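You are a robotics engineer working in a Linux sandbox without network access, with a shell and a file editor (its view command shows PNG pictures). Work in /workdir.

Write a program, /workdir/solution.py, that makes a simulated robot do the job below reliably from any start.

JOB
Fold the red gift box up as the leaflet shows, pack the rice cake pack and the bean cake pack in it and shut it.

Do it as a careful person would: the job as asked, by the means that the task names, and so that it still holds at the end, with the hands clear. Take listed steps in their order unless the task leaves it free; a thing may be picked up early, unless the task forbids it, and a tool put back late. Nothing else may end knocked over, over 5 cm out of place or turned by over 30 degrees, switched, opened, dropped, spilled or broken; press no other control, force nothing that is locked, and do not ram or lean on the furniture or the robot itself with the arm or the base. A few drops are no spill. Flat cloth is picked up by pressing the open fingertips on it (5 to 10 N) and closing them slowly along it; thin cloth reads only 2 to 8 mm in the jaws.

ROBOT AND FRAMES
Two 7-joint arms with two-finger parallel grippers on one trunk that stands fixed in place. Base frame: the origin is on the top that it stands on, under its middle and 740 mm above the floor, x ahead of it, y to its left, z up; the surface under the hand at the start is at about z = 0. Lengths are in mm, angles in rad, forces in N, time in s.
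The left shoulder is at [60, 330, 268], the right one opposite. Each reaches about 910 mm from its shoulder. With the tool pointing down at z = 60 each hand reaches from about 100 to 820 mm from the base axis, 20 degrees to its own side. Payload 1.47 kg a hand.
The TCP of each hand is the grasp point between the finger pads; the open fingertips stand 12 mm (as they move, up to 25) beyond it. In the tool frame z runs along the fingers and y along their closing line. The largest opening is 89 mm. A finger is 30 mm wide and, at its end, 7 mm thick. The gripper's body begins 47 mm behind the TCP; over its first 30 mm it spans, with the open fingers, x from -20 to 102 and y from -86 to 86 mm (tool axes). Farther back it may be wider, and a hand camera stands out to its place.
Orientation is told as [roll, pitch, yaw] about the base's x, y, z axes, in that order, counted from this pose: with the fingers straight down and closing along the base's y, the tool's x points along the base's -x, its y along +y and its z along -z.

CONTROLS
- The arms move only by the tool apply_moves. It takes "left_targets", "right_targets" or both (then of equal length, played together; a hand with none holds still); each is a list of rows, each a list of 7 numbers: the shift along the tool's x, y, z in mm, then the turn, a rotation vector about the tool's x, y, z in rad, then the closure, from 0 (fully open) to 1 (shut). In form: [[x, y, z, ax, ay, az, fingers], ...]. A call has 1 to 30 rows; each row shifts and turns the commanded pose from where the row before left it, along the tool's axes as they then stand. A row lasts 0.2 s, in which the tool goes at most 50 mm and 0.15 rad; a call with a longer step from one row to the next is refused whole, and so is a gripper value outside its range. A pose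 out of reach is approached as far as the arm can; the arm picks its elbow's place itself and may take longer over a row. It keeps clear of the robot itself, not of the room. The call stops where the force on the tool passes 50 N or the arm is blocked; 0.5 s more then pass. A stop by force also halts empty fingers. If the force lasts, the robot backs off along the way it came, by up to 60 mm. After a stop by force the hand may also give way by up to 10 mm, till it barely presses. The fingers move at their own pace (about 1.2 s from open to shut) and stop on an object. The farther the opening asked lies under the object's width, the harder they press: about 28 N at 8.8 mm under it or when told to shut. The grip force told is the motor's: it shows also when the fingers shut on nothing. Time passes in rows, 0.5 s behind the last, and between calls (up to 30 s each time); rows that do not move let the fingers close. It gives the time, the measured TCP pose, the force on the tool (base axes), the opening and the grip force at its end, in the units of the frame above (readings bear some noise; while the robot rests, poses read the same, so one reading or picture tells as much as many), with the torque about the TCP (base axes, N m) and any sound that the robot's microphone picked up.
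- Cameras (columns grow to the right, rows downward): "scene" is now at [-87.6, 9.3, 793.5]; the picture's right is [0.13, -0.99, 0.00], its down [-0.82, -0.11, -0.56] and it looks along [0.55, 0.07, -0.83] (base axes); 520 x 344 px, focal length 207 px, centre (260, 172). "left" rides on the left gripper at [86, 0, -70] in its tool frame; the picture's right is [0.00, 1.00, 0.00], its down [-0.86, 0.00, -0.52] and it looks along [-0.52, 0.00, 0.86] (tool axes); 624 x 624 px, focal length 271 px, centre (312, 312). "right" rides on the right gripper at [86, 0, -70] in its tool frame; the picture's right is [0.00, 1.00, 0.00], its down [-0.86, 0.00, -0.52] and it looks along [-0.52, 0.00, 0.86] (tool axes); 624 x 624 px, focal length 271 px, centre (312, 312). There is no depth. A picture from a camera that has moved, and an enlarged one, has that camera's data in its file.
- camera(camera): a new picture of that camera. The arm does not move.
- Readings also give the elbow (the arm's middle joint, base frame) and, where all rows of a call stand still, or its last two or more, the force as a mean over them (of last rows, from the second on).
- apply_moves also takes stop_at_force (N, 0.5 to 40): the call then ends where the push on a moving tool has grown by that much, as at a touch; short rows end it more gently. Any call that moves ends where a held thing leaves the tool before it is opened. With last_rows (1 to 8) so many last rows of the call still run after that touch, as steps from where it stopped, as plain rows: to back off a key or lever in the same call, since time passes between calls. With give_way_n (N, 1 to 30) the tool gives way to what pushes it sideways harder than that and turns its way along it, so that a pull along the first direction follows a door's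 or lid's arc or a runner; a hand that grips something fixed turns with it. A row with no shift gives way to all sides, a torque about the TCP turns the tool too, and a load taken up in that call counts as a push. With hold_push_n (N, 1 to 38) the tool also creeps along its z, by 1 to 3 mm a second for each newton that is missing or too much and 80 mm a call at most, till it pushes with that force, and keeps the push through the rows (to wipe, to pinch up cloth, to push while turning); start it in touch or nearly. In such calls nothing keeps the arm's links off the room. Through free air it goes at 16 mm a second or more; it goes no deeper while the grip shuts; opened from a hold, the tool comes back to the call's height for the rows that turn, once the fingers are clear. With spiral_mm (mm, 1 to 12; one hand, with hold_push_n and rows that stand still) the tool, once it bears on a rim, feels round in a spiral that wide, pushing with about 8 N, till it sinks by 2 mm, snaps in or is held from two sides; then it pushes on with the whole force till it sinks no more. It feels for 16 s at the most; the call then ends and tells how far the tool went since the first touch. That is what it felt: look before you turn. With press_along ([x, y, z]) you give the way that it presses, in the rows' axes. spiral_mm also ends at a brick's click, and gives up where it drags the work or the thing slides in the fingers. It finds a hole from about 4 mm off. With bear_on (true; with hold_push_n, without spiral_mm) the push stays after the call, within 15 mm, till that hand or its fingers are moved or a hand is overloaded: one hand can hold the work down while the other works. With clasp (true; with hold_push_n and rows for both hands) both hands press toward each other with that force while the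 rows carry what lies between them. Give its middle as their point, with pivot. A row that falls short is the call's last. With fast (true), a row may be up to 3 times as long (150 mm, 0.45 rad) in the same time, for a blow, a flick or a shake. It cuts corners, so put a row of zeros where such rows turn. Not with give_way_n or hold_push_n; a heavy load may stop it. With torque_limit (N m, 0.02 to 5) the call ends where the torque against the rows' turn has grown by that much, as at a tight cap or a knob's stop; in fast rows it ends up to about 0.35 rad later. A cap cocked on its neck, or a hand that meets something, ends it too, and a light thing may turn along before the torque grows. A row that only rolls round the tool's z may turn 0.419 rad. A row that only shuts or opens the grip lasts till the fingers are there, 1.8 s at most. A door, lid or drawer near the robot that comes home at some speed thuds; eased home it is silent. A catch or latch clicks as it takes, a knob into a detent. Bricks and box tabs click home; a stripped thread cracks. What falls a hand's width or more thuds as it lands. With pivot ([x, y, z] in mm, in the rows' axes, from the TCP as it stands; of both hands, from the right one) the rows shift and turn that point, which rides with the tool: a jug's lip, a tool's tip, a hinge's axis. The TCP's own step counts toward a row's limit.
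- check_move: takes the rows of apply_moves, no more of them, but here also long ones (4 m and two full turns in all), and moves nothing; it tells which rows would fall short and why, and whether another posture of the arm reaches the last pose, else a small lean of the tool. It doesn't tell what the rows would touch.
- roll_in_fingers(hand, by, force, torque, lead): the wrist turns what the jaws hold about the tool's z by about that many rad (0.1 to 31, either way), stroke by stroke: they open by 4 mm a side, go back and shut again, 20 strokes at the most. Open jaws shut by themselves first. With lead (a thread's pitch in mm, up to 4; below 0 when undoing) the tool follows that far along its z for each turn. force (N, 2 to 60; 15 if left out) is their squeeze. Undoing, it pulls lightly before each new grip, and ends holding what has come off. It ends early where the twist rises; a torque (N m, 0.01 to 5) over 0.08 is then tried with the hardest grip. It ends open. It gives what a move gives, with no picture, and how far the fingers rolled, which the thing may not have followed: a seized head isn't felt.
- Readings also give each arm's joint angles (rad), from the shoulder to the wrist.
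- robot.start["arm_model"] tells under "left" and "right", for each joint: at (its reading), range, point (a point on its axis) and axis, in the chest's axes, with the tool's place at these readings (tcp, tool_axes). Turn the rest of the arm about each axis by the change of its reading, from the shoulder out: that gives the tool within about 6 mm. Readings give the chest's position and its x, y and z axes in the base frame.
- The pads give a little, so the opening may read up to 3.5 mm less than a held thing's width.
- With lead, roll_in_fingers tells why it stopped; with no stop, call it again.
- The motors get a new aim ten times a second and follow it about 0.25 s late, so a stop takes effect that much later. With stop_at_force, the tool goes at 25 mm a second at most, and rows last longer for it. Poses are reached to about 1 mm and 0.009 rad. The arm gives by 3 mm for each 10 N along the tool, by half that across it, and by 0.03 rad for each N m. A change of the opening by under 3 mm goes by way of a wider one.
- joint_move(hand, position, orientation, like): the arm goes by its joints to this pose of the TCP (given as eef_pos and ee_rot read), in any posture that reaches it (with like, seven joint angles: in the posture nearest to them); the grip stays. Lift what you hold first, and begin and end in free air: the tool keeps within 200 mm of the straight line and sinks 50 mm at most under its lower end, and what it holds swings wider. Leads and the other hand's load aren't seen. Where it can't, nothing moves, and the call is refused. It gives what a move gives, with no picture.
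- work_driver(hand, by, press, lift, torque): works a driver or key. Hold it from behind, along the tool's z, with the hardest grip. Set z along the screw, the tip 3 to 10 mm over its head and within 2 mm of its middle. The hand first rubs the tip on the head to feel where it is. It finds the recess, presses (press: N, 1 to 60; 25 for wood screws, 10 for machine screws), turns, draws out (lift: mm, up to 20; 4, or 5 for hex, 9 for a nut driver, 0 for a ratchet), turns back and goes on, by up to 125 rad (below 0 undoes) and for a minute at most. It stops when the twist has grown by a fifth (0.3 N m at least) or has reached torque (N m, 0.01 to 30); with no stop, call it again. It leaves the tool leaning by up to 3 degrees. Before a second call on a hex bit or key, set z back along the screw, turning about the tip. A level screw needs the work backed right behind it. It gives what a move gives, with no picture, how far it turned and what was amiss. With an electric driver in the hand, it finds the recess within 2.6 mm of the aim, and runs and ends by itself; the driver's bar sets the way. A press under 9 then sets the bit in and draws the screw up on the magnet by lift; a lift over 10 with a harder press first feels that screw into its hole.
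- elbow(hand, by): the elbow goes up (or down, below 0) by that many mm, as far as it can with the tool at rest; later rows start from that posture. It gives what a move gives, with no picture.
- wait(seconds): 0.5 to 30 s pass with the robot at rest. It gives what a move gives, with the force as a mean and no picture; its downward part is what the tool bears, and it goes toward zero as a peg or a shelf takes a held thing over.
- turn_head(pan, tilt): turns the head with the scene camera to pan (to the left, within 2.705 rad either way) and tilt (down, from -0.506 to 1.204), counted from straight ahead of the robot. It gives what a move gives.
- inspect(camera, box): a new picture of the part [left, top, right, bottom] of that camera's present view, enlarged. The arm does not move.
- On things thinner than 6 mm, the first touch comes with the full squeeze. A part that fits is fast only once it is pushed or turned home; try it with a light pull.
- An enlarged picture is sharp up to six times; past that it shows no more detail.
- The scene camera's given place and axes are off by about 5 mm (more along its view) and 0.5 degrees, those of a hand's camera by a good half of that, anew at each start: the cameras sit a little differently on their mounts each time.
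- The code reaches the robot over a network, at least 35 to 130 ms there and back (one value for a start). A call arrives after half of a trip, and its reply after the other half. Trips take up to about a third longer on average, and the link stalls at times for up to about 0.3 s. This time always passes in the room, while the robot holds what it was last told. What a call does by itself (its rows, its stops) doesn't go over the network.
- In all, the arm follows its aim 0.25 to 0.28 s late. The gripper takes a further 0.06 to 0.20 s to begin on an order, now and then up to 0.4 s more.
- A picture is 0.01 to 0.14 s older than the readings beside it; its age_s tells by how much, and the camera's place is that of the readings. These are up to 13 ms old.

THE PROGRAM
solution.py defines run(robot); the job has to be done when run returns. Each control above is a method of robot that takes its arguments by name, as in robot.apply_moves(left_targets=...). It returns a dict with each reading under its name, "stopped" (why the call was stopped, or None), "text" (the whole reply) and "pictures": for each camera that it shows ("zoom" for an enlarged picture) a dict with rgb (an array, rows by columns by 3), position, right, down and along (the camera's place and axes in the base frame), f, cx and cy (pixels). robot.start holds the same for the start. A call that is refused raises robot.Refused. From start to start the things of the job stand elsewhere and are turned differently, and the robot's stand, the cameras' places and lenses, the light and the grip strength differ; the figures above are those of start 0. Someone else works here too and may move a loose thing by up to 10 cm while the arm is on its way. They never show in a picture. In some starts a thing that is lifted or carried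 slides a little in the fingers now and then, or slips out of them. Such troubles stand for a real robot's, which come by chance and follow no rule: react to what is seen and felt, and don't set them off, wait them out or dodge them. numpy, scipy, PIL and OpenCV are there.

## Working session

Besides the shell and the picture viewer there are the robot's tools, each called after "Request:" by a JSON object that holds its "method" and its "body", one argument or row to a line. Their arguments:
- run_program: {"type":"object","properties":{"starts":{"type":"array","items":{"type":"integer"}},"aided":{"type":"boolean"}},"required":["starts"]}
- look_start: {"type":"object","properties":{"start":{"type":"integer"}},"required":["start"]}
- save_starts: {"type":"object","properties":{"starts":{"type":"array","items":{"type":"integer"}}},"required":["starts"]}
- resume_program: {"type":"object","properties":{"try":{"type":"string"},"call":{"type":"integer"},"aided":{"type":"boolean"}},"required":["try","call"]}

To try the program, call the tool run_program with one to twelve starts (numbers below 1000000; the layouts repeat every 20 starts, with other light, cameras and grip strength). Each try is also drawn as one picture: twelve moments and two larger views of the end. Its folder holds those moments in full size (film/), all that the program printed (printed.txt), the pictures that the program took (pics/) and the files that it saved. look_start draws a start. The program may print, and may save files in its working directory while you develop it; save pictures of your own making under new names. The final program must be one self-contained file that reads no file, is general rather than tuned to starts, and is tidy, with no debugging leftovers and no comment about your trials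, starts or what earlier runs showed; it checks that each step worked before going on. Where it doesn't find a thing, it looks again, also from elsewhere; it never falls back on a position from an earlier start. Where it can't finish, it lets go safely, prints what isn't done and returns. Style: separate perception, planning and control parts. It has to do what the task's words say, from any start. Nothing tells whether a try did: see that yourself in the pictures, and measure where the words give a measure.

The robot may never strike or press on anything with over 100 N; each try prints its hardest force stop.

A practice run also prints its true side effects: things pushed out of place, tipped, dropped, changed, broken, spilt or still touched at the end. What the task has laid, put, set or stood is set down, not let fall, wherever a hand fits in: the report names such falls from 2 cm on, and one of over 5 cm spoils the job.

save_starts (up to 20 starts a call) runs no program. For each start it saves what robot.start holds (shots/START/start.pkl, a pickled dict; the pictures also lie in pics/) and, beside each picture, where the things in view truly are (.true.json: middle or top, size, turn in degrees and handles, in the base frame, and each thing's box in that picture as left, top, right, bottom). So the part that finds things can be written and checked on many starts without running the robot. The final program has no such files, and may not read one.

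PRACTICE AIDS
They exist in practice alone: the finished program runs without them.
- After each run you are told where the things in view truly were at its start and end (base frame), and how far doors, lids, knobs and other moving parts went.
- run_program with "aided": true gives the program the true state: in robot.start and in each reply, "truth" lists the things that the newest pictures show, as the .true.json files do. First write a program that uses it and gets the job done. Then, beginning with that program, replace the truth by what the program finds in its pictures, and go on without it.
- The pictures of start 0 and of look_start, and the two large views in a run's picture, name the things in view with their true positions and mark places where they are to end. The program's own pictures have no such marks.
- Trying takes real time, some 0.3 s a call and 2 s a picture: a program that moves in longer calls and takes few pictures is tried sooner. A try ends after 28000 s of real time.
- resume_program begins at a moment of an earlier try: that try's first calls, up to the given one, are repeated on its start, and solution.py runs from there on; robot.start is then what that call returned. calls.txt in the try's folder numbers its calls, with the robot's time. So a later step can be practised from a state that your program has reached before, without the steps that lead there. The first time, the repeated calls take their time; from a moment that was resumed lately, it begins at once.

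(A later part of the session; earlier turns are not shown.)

```bash
cd /workdir; cat src/dev.py; cat off.py wp.py lay.py
```

```text
# ---------------- dev harness
import pickle
np.set_printoptions(suppress=True,linewidth=200,precision=1)
NM={'left side':'sR','right side':'sL','left front ear':'feR','right front ear':'feL','left back ear':'beR','right back ear':'beL','front wall':'fw','wall top':'wt','inner wall':'iw','back wall':'bw','lid':'lid','left lid wing':'wR','right lid wing':'wL','lid flap':'fl'}
class Spy:
    def __init__(s,robot):
        s.r=robot; s.n=0; s.T={}; s.last={}; s.Refused=robot.Refused; s.log=open('log.txt','w'); s.pics=[]
        s.start=robot.start; s.take(robot.start)
        if 'arm_model' not in s.start or 'left_eef_pos' not in s.start:
            s.start=dict(s.wait(seconds=.5)); s.start['arm_model']=ARM_MODEL
    def take(s,r):
        for t in r.get('truth') or []: s.T[t['name']]=t
    def state(s):
        d={NM[n[13:]]:int(round(t['now'])) for n,t in s.T.items() if n[13:] in NM}
        b=s.T.get('red gift box')
        if b: d['box']='%d,%d,%d,y%d,t%d'%(*b['centre'],b['yaw']-90,b['tilt'])
        for n in('rice','bean','leaflet','bamboo board'):
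            b=s.T.get(n+' cake pack') or s.T.get(n)
            if b: d[n]='%d,%d,%d,y%d,t%d'%(*b['centre'],b['yaw'],b['tilt'])
        return d
    def arm(s,r,h):
        m=ArmModel(ARM_MODEL[h],vec(0,0,268)); a=np.array(r[h+'_joint angles']); o='e%d'%m.swing(a); l=s.T.get('leaflet')
        if l and h=='right':
            P=m.forward(a)[0]; pts=np.concatenate([np.linspace(P[i],P[j],20) for i,j in((0,3),(3,5),(5,6),(6,7))])
            q=Frame(*l['centre'][:2],l['yaw']).local(pts)-[0,52,265]; q[:,0]=np.maximum(abs(q[:,0])-210,0); c=np.linalg.norm(q,axis=1)
            o+=' c%d%s'%(c.min(),'ufww'[c.argmin()//20])
        return o
    def say(s,*a): print(*a,file=s.log,flush=True)
    def __getattr__(s,name):
        def f(**kw):
            import sys
            try: r=getattr(s.r,name)(**kw)
            except s.Refused as e: s.say('REFUSED',name,e,kw.get('position')); raise
            s.n+=1; s.take(r)
            fr=sys._getframe(1); st=[]
            while fr and fr.f_code.co_name!='run':
                st.append(fr.f_code.co_name); fr=fr.f_back
            st=[x for x in st if x not in('move','follow','wait','grip','swing_to','<listcomp>')]
            h=kw.get('hand') or ('left' if 'left_targets' in kw else 'right' if 'right_targets' in kw else s.__dict__.get('h','left')); s.h=h
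            d=s.state(); ch=' '.join(f'{k}={v}' for k,v in d.items() if s.last.get(k,0)!=v); s.last=d
            if 'time' in r:
                ex=[l[:230] for l in r['text'].split('\n') if not l.startswith(('time','left_','right_','chest','head','left joints','right joints'))]
                s.say(s.n,'%.0f'%r['time'],st[0] if st else '',h[0].upper(),'%d,%d,%d'%tuple(np.round(r[h+'_eef_pos'])),'w%.0f'%r[h+'_opening'],'F%d,%d,%d'%tuple(np.round(r[h+'_contact_force'])),'o%d'%r[OTHER[h]+'_contact_force'][2],s.arm(r,h),ch,*ex)
            else:
                ch and s.say(s.n,name,kw.get('camera'),ch)
                for p in r['pictures'].values():
                    q=dict(p); q['rgb']=cv2.imencode('.jpg',p['rgb'],[1,97,cv2.IMWRITE_JPEG_SAMPLING_FACTOR,cv2.IMWRITE_JPEG_SAMPLING_FACTOR_444])[1]
                    with open('pics.pkl','ab') as o: pickle.dump(dict(n=s.n,cam=kw.get('camera'),pic=q,truth=dict(s.T),meta=s.__dict__.get('meta'),stack=st,reading=s.__dict__.get('rd')),o)
            if 'time' in r: s.rd={k:v for k,v in r.items() if k not in('pictures','truth','text')}
            return r
        return f
TN={n:'red gift box '+(n.replace('left','#').replace('right','left').replace('#','right').replace('wing','lid wing').replace('flap','lid flap')) for n in PANELS if n!='floor'}
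def true_box(T):
    b=T['red gift box']; f={n:T[t]['now'] if t in T else 0. for n,t in TN.items()}; f['floor']=float(b['tilt']); f['back wall']-=b['tilt']
    yaw=wrap(b['yaw']-90); c=np.array(b['centre'])+(64-64*cos(b['tilt']))*heading(yaw)
    return Frame(c[0],c[1],yaw),f
class DevEyes(Eyes):
    def find_box(s,box,folds,changed=(),reach=112):
        s.robot.meta=dict(box=(*box.origin[:2],box.yaw),folds=dict(folds),changed=changed,errors=dict(s.errors),unsure=dict(s.unsure))
        r=Eyes.find_box(s,box,folds,changed,reach); o='LOOK '
        if r and 'red gift box' in s.robot.T:
            tb,tf=true_box(s.robot.T); o+='err %.1f,%.1f,%.1f '%(*tb.local(r[0].origin)[:2],wrap(r[0].yaw-tb.yaw))+' '.join('%s %.0f/%.0f'%(n,r[1][n],tf[n]) for n in changed)
        elif r: o+='%.1f,%.1f,%.1f '%(*r[0].origin[:2],r[0].yaw)+' '.join('%s %.0f'%(n,r[1][n]) for n in changed)
        s.robot.say(o,'share %.2f'%LAST[0],'' if r else 'NOT SEEN'); return r
    def find_pack(s,name,near,reach,bottom,hand=None):
        s.robot.meta=dict(name=name,near=(*near.origin[:2],near.yaw),reach=reach,bottom=bottom(near),errors=dict(s.errors))
        r=Eyes.find_pack(s,name,near,reach,bottom,hand); t=s.robot.T.get(name+' cake pack')
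        s.robot.say('PACK',name,hand,'NOT SEEN' if not r else 'err %.0f,%.0f,%.0f'%(*(r.origin[:2]-t['centre'][:2]),wrap(r.yaw-t['yaw'],180)) if t else '%.0f,%.0f,%.0f'%(*r.origin[:2],r.yaw),'sure %.2f'%LAST[0]); return r
    def calibrate(s,pictures,box):
        r=Eyes.calibrate(s,pictures,box); s.robot.say('CALIB',r,np.round(100*np.array(LAST[:len(pictures)])),*s.errors.values()); return r
LAST=[0]
def _keep(f,k):
    def g(*a): r=f(*a); LAST.insert(0,k(r)); return r
    return g
share_seen=_keep(share_seen,lambda r:r); see_pack=_keep(see_pack,lambda r:r[1])
def run(robot):
    spy=Spy(robot); arms=Arms(spy); eyes=DevEyes(spy); job=Job(arms,eyes); notes=[]
    def note(e,*a): Exception.__init__(e,*a); notes.append('%d:%s'%(spy.n,str(e)[-60:])); spy.say('TROUBLE',e)
    Unfinished.__init__=note
    def steps(first=0,last=8):
        for i,(n,f) in list(enumerate(job.steps()))[first:last]:
            spy.say('STEP',i,spy.n,n)
            if job.box: print(i,spy.n,repr(dump(job)),file=open('states.txt','a'),flush=True)
            f()
    try:
        body(spy,arms,eyes,job,steps); print('DONE',end=' ')
    except (Unfinished,robot.Refused) as e:
        print('FAILED',end=' '); spy.say('FAILED',e); job.back_off()
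    print(spy.n,*notes[:4])
def dump(job):
    F=lambda f:[float(x) for x in(*f.origin[:2],f.yaw)]
    return dict(box=F(job.box),room=[F(f) for f in(job.room.leaflet,job.room.board,job.room.edge)],folds={k:float(v) for k,v in job.folds.items()},errors={k:v.tolist() for k,v in job.eyes.errors.items()},
      aim={h:(p.place.tolist(),p.axes.tolist(),p.opening) for h,p in job.arms.aim.items()},holding=job.holding and (job.holding[0],[ON_FLOOR,ON_LID,ON_RIM].index(job.holding[1])),packed=list(job.packed))
def load(job,d):
    job.box=Frame(*d['box']); job.room=Room(*[Frame(*f) for f in d['room']]); job.folds=d['folds']; job.eyes.errors={k:np.array(v) for k,v in d['errors'].items()}; job.eyes.unsure=dict.fromkeys(CAMERAS,.1)
    job.arms.aim={h:Pose(p,np.array(a),o) for h,(p,a,o) in d['aim'].items()}; job.holding=d['holding'] and (d['holding'][0],[ON_FLOOR,ON_LID,ON_RIM][d['holding'][1]]); job.packed=d['packed']; job.eyes.scene=job.eyes.take('scene')
import glob,pickle,numpy as np
exec(''.join(open(f).read() for f in sorted(glob.glob('/workdir/src/[0-8]*.py'))))
np.set_printoptions(suppress=True,linewidth=200,precision=2)
def start(s): return pickle.load(open(f'/workdir/shots/{s}/start.pkl','rb'))
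D=start(0); M={h:ArmModel(D['arm_model'][h],np.array(D['chest position'])) for h in HANDS}
def pics(run):
    out=[]
    with open(glob.glob(f'/workdir/runs/{run}')[0]+'/pics.pkl','rb') as f:
        while True:
            try: d=pickle.load(f)
            except EOFError: return out
            d['pic']['rgb']=cv2.imdecode(d['pic']['rgb'],1); out.append(d)
def mont(ims,cols,w,out='v/m.png'):
    ims=[cv2.resize(i,None,fx=w/i.shape[1],fy=w/i.shape[1],interpolation=cv2.INTER_AREA if w<i.shape[1] else cv2.INTER_CUBIC) for i in ims]
    rows=[ims[i:i+cols] for i in range(0,len(ims),cols)]
    rows=[np.hstack([np.pad(i,((0,max(j.shape[0] for j in r)-i.shape[0]),(0,0),(0,0))) for i in r]) for r in rows]
    cv2.imwrite(out,np.vstack([np.pad(r,((0,0),(0,cols*w-r.shape[1]),(0,0))) for r in rows])[:,:,::-1])
TN={n:'red gift box '+(n.replace('left','#').replace('right','left').replace('#','right').replace('wing','lid wing').replace('flap','lid flap')) for n in PANELS if n!='floor'}
def true_box(T):
    b=T['red gift box']; f={n:T[t]['now'] if t in T else 0. for n,t in TN.items()}; f['floor']=float(b['tilt']); f['back wall']-=b['tilt']
    yaw=wrap(b['yaw']-90); c=np.array(b['centre'])+(64-64*cos(b['tilt']))*heading(yaw)
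    return Frame(c[0],c[1],yaw),f
RUNS=['041_start0','041_start9','047_start1','047_start2','047_start4','047_start16','047_start6','047_start14']
def draw(p,box,folds,z=2,crop=True):
    e=Edges(p,Shape(box,folds)); im=cv2.resize(np.uint8(p.rgb),None,fx=z,fy=z,interpolation=cv2.INTER_CUBIC)
    if not len(e.points): return im
    sh,cl=e.match(3); px=(p.pixels(e.points+e.offset[:,None]*e.across)+.5)*z-.5
    for q,s,c,w in zip(px,sh,cl,e.within): cv2.circle(im,tuple(np.int32(np.round(q))),1,((0,255,255) if w else (0,255,0)) if c>.5 and abs(s)<1.5 else (0,0,255),-1)
    if crop:
        a=np.maximum(px.min(0)-20,0).astype(int); b=(px.max(0)+20).astype(int); im=im[a[1]:b[1],a[0]:b[0]]
    return im
from off import *
from lay import things
import time
def room(s):
    T=things(s); l=T.get('leaflet') or {4:dict(centre=[275,-100],yaw=180),12:dict(centre=[300,-105],yaw=180)}[s]; r,g=T['rice cake pack'],T['bean cake pack']; c=(np.array(r['centre'])+g['centre'])/2
    return Room(Frame(*l['centre'][:2],wrap(l['yaw']+180)),Frame(*c[:2],r['yaw']),Frame(0,0,-45).shifted(0,485) if s==14 else Frame(0,392,0))
if __name__=='__main__':
  for s in [x for x in range(20) if x!=13]:
    R=room(s); out=[]
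    for card,hands in [ROOM_FOR_TRAY,ROOM_FOR_WINGS]:
        t=time.time(); P=work_place(R,card,hands)
        W=lambda p:P.world(np.c_[np.array(p,float),np.zeros(len(p))])[:,:2]
        out.append('(%d,%d,%d) L%d R%d lf%d bd%d ed%d po%d'%(*P.origin[:2],P.yaw,np.linalg.norm(W(hands['left'])-[60,330],axis=1).min(),np.linalg.norm(W(hands['right'])-[60,-330],axis=1).max(),distance_to(R.leaflet,LEAFLET_HALF,W(hands['right'])).min(),distance_to(R.board,BOARD_HALF,W(card)).min(),((R.edge.origin[:2]-W(hands['left']))@R.edge.axes[:2,1]).min(),min(np.linalg.norm(W(card)-p,axis=1).min() for p in POSTS)))
    T=things(s); g=[plan_grasp(Frame(*T[n+' cake pack']['centre'][:2],T[n+' cake pack']['yaw']),8,R) for n in('rice','bean')]
    print(s,*out,*['%s%d,%d,%d'%(x.hand[0],x.offset,x.lean,x.roll) if x else None for x in g],sep=' | ')
import json,os,pickle,numpy as np
def things(s):
    T={}
    for c in ['scene','left','right']:
        for t in json.load(open(f'shots/{s}/pics/000_{c}.true.json'))['things']: T[t['name']]=t
    return T
if __name__=='__main__':
  for s in sorted(int(x) for x in os.listdir('shots')):
    T=things(s); b=T['red gift box']; l=T.get('leaflet'); bo=T.get('bamboo board',{})
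    f=lambda t:'(%d,%d,%d)'%(t['centre'][0],t['centre'][1],t['yaw']) if t else '-'
    print(s,'box (%d,%d,%d)'%(b['centre'][0],b['centre'][1],b['yaw']-90),'leaf',f(l),'board',f(bo),'rice',f(T.get('rice cake pack')),'bean',f(T.get('bean cake pack')),[n for n in T if 'gift' not in n and n not in('leaflet','bamboo board','rice cake pack','bean cake pack')])
```

```bash
cd /workdir; export OMP_NUM_THREADS=1 OPENBLAS_NUM_THREADS=1; python3 lay.py | cut -c1-150; python3 wp.py; grep -n -E "drag|LOOK|TROUBLE|press|rise" runs/049_start16/log.txt | cut -c1-170 | head -40
```

```text
0 box (276,161,5) leaf (275,-108,-179) board (687,185,136) rice (721,221,136) bean (652,149,136) []
1 box (294,168,5) leaf (283,-90,-174) board (672,249,-56) rice (631,221,-56) bean (713,277,-56) []
2 box (395,160,-15) leaf (344,-107,-179) board - rice (736,85,-31) bean (788,171,-31) []
3 box (313,171,10) leaf (285,-113,178) board - rice (748,109,42) bean (680,183,42) []
4 box (272,161,-15) leaf - board (667,95,170) rice (676,144,170) bean (658,46,170) []
5 box (302,169,17) leaf (309,-106,-165) board - rice (665,109,-27) bean (710,199,-27) []
6 box (426,239,23) leaf (371,-128,172) board - rice (820,59,12) bean (800,157,12) []
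7 box (320,163,3) leaf (310,-87,-178) board - rice (624,51,-79) bean (722,69,-79) []
8 box (408,145,9) leaf (365,-127,-173) board - rice (788,95,-113) bean (880,56,-113) []
9 box (316,162,6) leaf (313,-99,-175) board (705,173,180) rice (705,223,180) bean (705,123,180) []
10 box (384,172,-11) leaf (360,-83,-180) board - rice (783,119,1) bean (781,219,1) []
11 box (304,176,13) leaf (283,-121,174) board (664,85,135) rice (699,120,135) bean (628,50,135) ['racket charging dock']
12 box (319,161,-20) leaf - board - rice (735,50,152) bean (688,-38,152) []
14 box (429,-56,-37) leaf (222,-256,133) board - rice (738,-263,-141) bean (801,-340,-141) []
15 box (362,175,0) leaf (344,-85,176) board - rice (830,100,131) bean (755,34,131) []
16 box (293,151,-8) leaf (315,-101,178) board (640,96,3) rice (643,46,3) bean (638,146,3) []
17 box (277,158,-5) leaf (280,-108,173) board - rice (741,249,128) bean (662,187,128) []
18 box (299,174,-3) leaf (308,-97,-178) board (686,91,138) rice (720,128,138) bean (653,54,138) ['racket charging dock']
19 box (472,248,2) leaf (367,-73,-173) board (744,-21,154) rice (766,24,154) bean (722,-65,154) []
0 | (330,182,10) L199 R573 lf46 bd20 ed65 po63 | (468,196,-5) L218 R543 lf92 bd59 ed44 po126 | l0,0,0 | l0,0,0
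1 | (320,204,18) L173 R606 lf41 bd38 ed47 po65 | (452,206,-3) L198 R540 lf79 bd32 ed41 po109 | l0,0,0 | l0,0,0
2 | (414,189,1) L294 R613 lf51 bd40 ed55 po99 | (486,184,1) L222 R521 lf58 bd83 ed77 po155 | l0,10,0 | l0,15,0
3 | (358,179,1) L240 R567 lf51 bd52 ed65 po82 | (478,169,-2) L220 R513 lf58 bd82 ed81 po151 | l0,15,0 | l0,0,0
4 | (364,195,3) L239 R586 lf51 bd27 ed50 po81 | (484,189,0) L221 R527 lf58 bd33 ed69 po148 | l0,0,0 | l0,0,0
5 | (374,216,15) L229 R643 lf51 bd27 ed33 po81 | (502,251,12) L215 R559 lf75 bd20 ed51 po158 | l0,0,0 | l0,0,0
6 | (408,164,-8) L308 R576 lf51 bd95 ed81 po88 | (461,151,-8) L219 R513 lf58 bd169 ed79 po138 | l0,35,0 | l0,20,0
7 | (356,209,11) L218 R614 lf52 bd42 ed37 po65 | (471,207,-4) L218 R551 lf80 bd20 ed36 po125 | l0,0,0 | l0,10,0
8 | (399,174,7) L272 R610 lf51 bd123 ed71 po119 | (495,180,7) L221 R505 lf58 bd143 ed103 po180 | None | None
9 | (389,203,5) L261 R615 lf51 bd32 ed41 po91 | (491,206,5) L218 R532 lf58 bd56 ed69 po156 | l0,0,0 | l0,0,0
10 | (418,212,0) L298 R629 lf51 bd84 ed33 po81 | (484,206,0) L221 R543 lf58 bd147 ed52 po140 | l0,15,0 | l0,10,0
11 | (342,175,3) L221 R557 lf58 bd19 ed69 po67 | (454,157,-9) L215 R523 lf75 bd21 ed70 po128 | l0,0,0 | l0,0,0
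12 | (418,190,0) L299 R613 lf51 bd55 ed55 po97 | (484,184,0) L221 R522 lf58 bd102 ed74 po151 | l0,10,0 | l0,10,0
14 | (336,53,-47) L352 R424 lf51 bd250 ed62 po107 | (487,-116,-47) L420 R466 lf58 bd153 ed81 po244 | r0,5,0 | r0,30,0
15 | (427,204,-4) L315 R624 lf51 bd67 ed40 po86 | (474,195,-4) L222 R541 lf58 bd129 ed48 po133 | l0,35,0 | l0,15,0
16 | (328,175,7) L202 R557 lf34 bd25 ed70 po60 | (466,176,-5) L215 R524 lf63 bd33 ed63 po132 | l0,0,0 | l0,0,0
17 | (351,174,2) L233 R561 lf46 bd32 ed70 po76 | (465,160,-7) L220 R518 lf58 bd31 ed73 po137 | l0,0,0 | l0,0,0
18 | (381,200,2) L258 R600 lf51 bd23 ed44 po78 | (489,198,2) L221 R532 lf58 bd27 ed66 po152 | l0,0,0 | l0,0,0
19 | (381,225,7) L248 R630 lf51 bd146 ed20 po78 | (495,233,7) L217 R553 lf58 bd149 ed49 po149 | l0,20,0 | l0,20,0
2:1 1 rise L 460,318,323 w89 F0,0,0 o0 e67 box=293,151,2,y-8,t0 rice=643,46,17,y3,t0 bean=638,146,17,y3,t0 leaflet=315,-101,133,y178,t0 bamboo board=640,96,6,y3,t0
8:7 13 rise R 462,-46,322 w88 F0,0,0 o0 e0 c125w 
16:LOOK err 0.2,-0.7,-0.1  share 0.61 
19:LOOK err -0.1,-1.1,-0.1  share 0.52 
20:28 36 drag L 270,127,26 w84 F-1,0,1 o0 e25 
21:29 37 press L 270,128,25 w84 F0,0,0 o0 e24 
22:30 38 press L 270,128,23 w84 F0,-1,-1 o0 e24 
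23:31 38 press L 270,128,22 w84 F-2,-2,5 o0 e25 box=293,152,2,y-8,t0
24:32 39 press L 270,128,21 w85 F0,0,9 o0 e25 
25:33 42 drag L 320,195,22 w85 F-1,-2,6 o0 e23 box=324,194,2,y-2,t0
26:34 43 rise L 322,194,40 w84 F0,0,0 o0 e21  stopped in row 2 (left hand): the held thing left the tool; the commanded pose is now the measured one
27:35 44 rise L 322,196,73 w84 F1,0,0 o-1 e21 
28:LOOK err -0.3,-1.1,-0.0  share 0.56 
29:39 46 rise L 320,195,91 w84 F0,0,0 o0 e21 
31:LOOK err -0.1,-1.0,-0.0  share 0.53 
32:44 49 drag L 304,170,27 w84 F0,0,0 o-1 e25 
33:45 49 press L 303,171,25 w84 F0,1,0 o-1 e25 
34:46 50 press L 303,170,23 w84 F0,0,0 o1 e25 
35:47 51 press L 303,170,22 w84 F-2,2,5 o0 e25 
36:48 52 press L 304,170,21 w85 F-1,0,9 o0 e25 
37:49 54 drag L 320,193,21 w86 F-2,-2,10 o0 e23 box=334,205,2,y3,t0
38:50 55 rise L 321,192,39 w84 F0,0,0 o0 e21  stopped in row 2 (left hand): the held thing left the tool; the commanded pose is now the measured one
39:51 57 rise L 320,196,72 w84 F0,0,0 o0 e20 
40:LOOK err -0.5,-0.9,0.1  share 0.56 
41:55 58 rise L 321,196,91 w84 F0,0,1 o0 e21 
43:LOOK err -0.4,-0.8,0.1  share 0.56 
44:60 61 drag L 315,180,27 w84 F0,0,0 o0 e25 
45:61 62 press L 315,180,25 w84 F-1,0,0 o0 e25 
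46:62 62 press L 314,180,23 w84 F1,0,0 o0 e25 
47:63 63 press L 315,180,22 w84 F-1,1,5 o0 e25 
48:64 64 press L 315,180,22 w85 F-1,2,7 o0 e25 
49:65 67 drag L 321,194,21 w86 F-2,0,11 o0 e23 box=337,209,2,y5,t0
50:66 68 rise L 323,195,38 w84 F0,0,0 o0 e22  stopped in row 2 (left hand): the held thing left the tool; the commanded pose is now the measured one
51:67 69 rise L 319,196,73 w84 F1,-1,0 o0 e21 
52:LOOK err -0.5,-0.7,0.4  share 0.55 
53:71 71 rise L 321,196,92 w84 F0,1,-1 o0 e22 
55:LOOK err -0.2,-0.6,0.3  share 0.56 
56:76 74 drag L 318,183,27 w84 F0,0,0 o0 e25 
57:77 74 press L 319,183,26 w84 F0,0,0 o0 e25 
58:78 75 press L 319,182,24 w84 F0,-1,-1 o0 e25 
```

```bash
cd /workdir; grep -n -B14 -A6 "TROUBLE" runs/049_start14/log.txt | cut -c1-260 | head -50; grep STEP runs/049_start19/log.txt; nproc
```

```text
263-STEP 4 322 folding the back wall up
264-323 367 rise R 317,-41,225 w0 F-1,0,1 o0 e-2 c116u 
265-324 372 hover R 255,-84,225 w0 F0,0,-1 o0 e1 c116u 
266-325 373 hover L 410,81,153 w30 F0,-1,0 o0 e1 
267-326 375 hover L 398,108,151 w30 F0,1,0 o0 e31 
268-327 376 hover L 398,108,151 w60 F0,-1,0 o0 e30 
269-LOOK err 0.5,0.4,-0.2  share 0.73 
270-331 378 take_side L 396,110,48 w60 F0,1,0 o0 e26 
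271-332 381 take_side L 396,110,49 w3 F1,0,0 o0 e26 box=335,48,2,y-47,t0
272-333 384 slide L 550,-56,50 w3 F0,-1,-1 o0 e56 bw=-1 sL=90 box=489,-118,3,y-47,t0
273-334 385 let_go L 550,-56,50 w51 F0,-1,0 o0 e56 bw=0 box=489,-118,2,y-47,t0
274-335 386 rise L 552,-57,153 w51 F-1,0,1 o0 e56 
275-LOOK err -0.5,-0.1,0.2  share 0.64 
276-339 388 rise L 553,-56,211 w51 F0,0,-1 o0 e76  left hand out of reach, approached as far as the arm can: row 2 (row 2: joint 1 at its end (1 is at the shoulder); short by 12.0 mm and 0.0 rad)
277:TROUBLE a move was cut short: out of reach
278-LOOK err -0.4,-0.1,0.2 floor 0/0 share 0.65 
279-343 390 rise L 553,-55,219 w51 F1,0,0 o0 e76  left hand out of reach, approached as far as the arm can: row 1 (row 1: joint 1 at its end (1 is at the shoulder); short by 4.0 mm and 0.0 rad)
280:TROUBLE a move was cut short: out of reach
281-LOOK err -0.4,0.0,0.2 floor 0/0 share 0.66 
282-347 392 rise L 553,-55,222 w51 F0,0,0 o0 e74 
283-348 393 hover L 562,-52,222 w51 F0,-1,0 o0 e67 
284-349 397 hover L 572,-52,223 w51 F0,0,0 o0 e-21 
285-350 399 hover L 590,-49,223 w51 F-1,0,0 o0 e-9 
286-351 400 hover L 607,-46,223 w51 F0,0,0 o0 e7 
287-352 401 hover L 626,-44,225 w51 F0,0,0 o0 e29 
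288-353 403 hover L 625,-44,224 w0 F0,1,0 o0 e29 
289-354 405 hover R 350,-10,153 w0 F0,0,1 o0 e7 c116u 
290-LOOK err -0.0,0.5,0.2  share 0.67 
291-358 408 hold R 350,-9,40 w0 F0,0,1 o0 e28 c113u 
292-359 409 hold R 351,-9,31 w0 F-2,-1,7 o0 e29 c112u box=490,-117,2,y-47,t0
293-360 410 press R 351,-9,30 w0 F-2,-1,14 o0 e29 c112u 
294-361 411 press R 351,-9,30 w0 F-5,-2,22 o0 e29 c112u 
295-362 412 press R 351,-9,30 w0 F-3,0,19 o-1 e29 c112u 
296-363 412 press R 351,-9,30 w0 F-2,-1,22 o0 e29 c112u 
297-364 414 hover L 552,-60,187 w0 F0,1,-1 o21 e14 
298-365 416 hover L 480,-76,152 w0 F0,0,0 o21 e0 
299-LOOK err -0.1,-1.5,-0.0  share 0.64 
300-369 417 tip L 491,-87,139 w0 F-1,0,0 o21 e0  left hand out of reach, approached as far as the arm can: row 1 (row 1: the arm is stretched; short by 18.0 mm and 0.0 rad)
301:TROUBLE a move was cut short: out of reach
302-370 418 rise L 481,-77,154 w0 F1,0,0 o21 e0 
303-371 421 rise R 350,-10,145 w0 F0,0,0 o0 e34 c116u box=489,-118,2,y-47,t0
304-LOOK err -0.2,-0.5,0.2 floor 0/0 share 0.69 
305-375 423 rise L 465,-62,223 w0 F-1,0,0 o0 e0 
306-376 425 hover L 545,-54,224 w0 F0,-1,0 o0 e16 
307-377 427 hover L 625,-44,224 w0 F0,0,0 o1 e28 
308-378 428 hover R 350,-10,153 w0 F0,0,0 o0 e7 c116u 
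309-LOOK err -0.2,0.0,0.3  share 0.67 
310-382 431 hold R 352,-11,40 w0 F0,0,0 o0 e27 c113u 
311-383 432 hold R 350,-10,30 w0 F-2,-3,11 o0 e29 c112u 
312-384 433 press R 350,-10,30 w0 F-3,0,17 o0 e29 c112u 
STEP 0 0 finding the things
STEP 1 106 folding the sides up
STEP 2 173 folding the ears in
STEP 3 242 rolling the front wall over
STEP 4 318 folding the back wall up
STEP 5 373 folding the wings and the flap in
STEP 6 478 packing the cakes
STEP 7 547 shutting the lid
2
```

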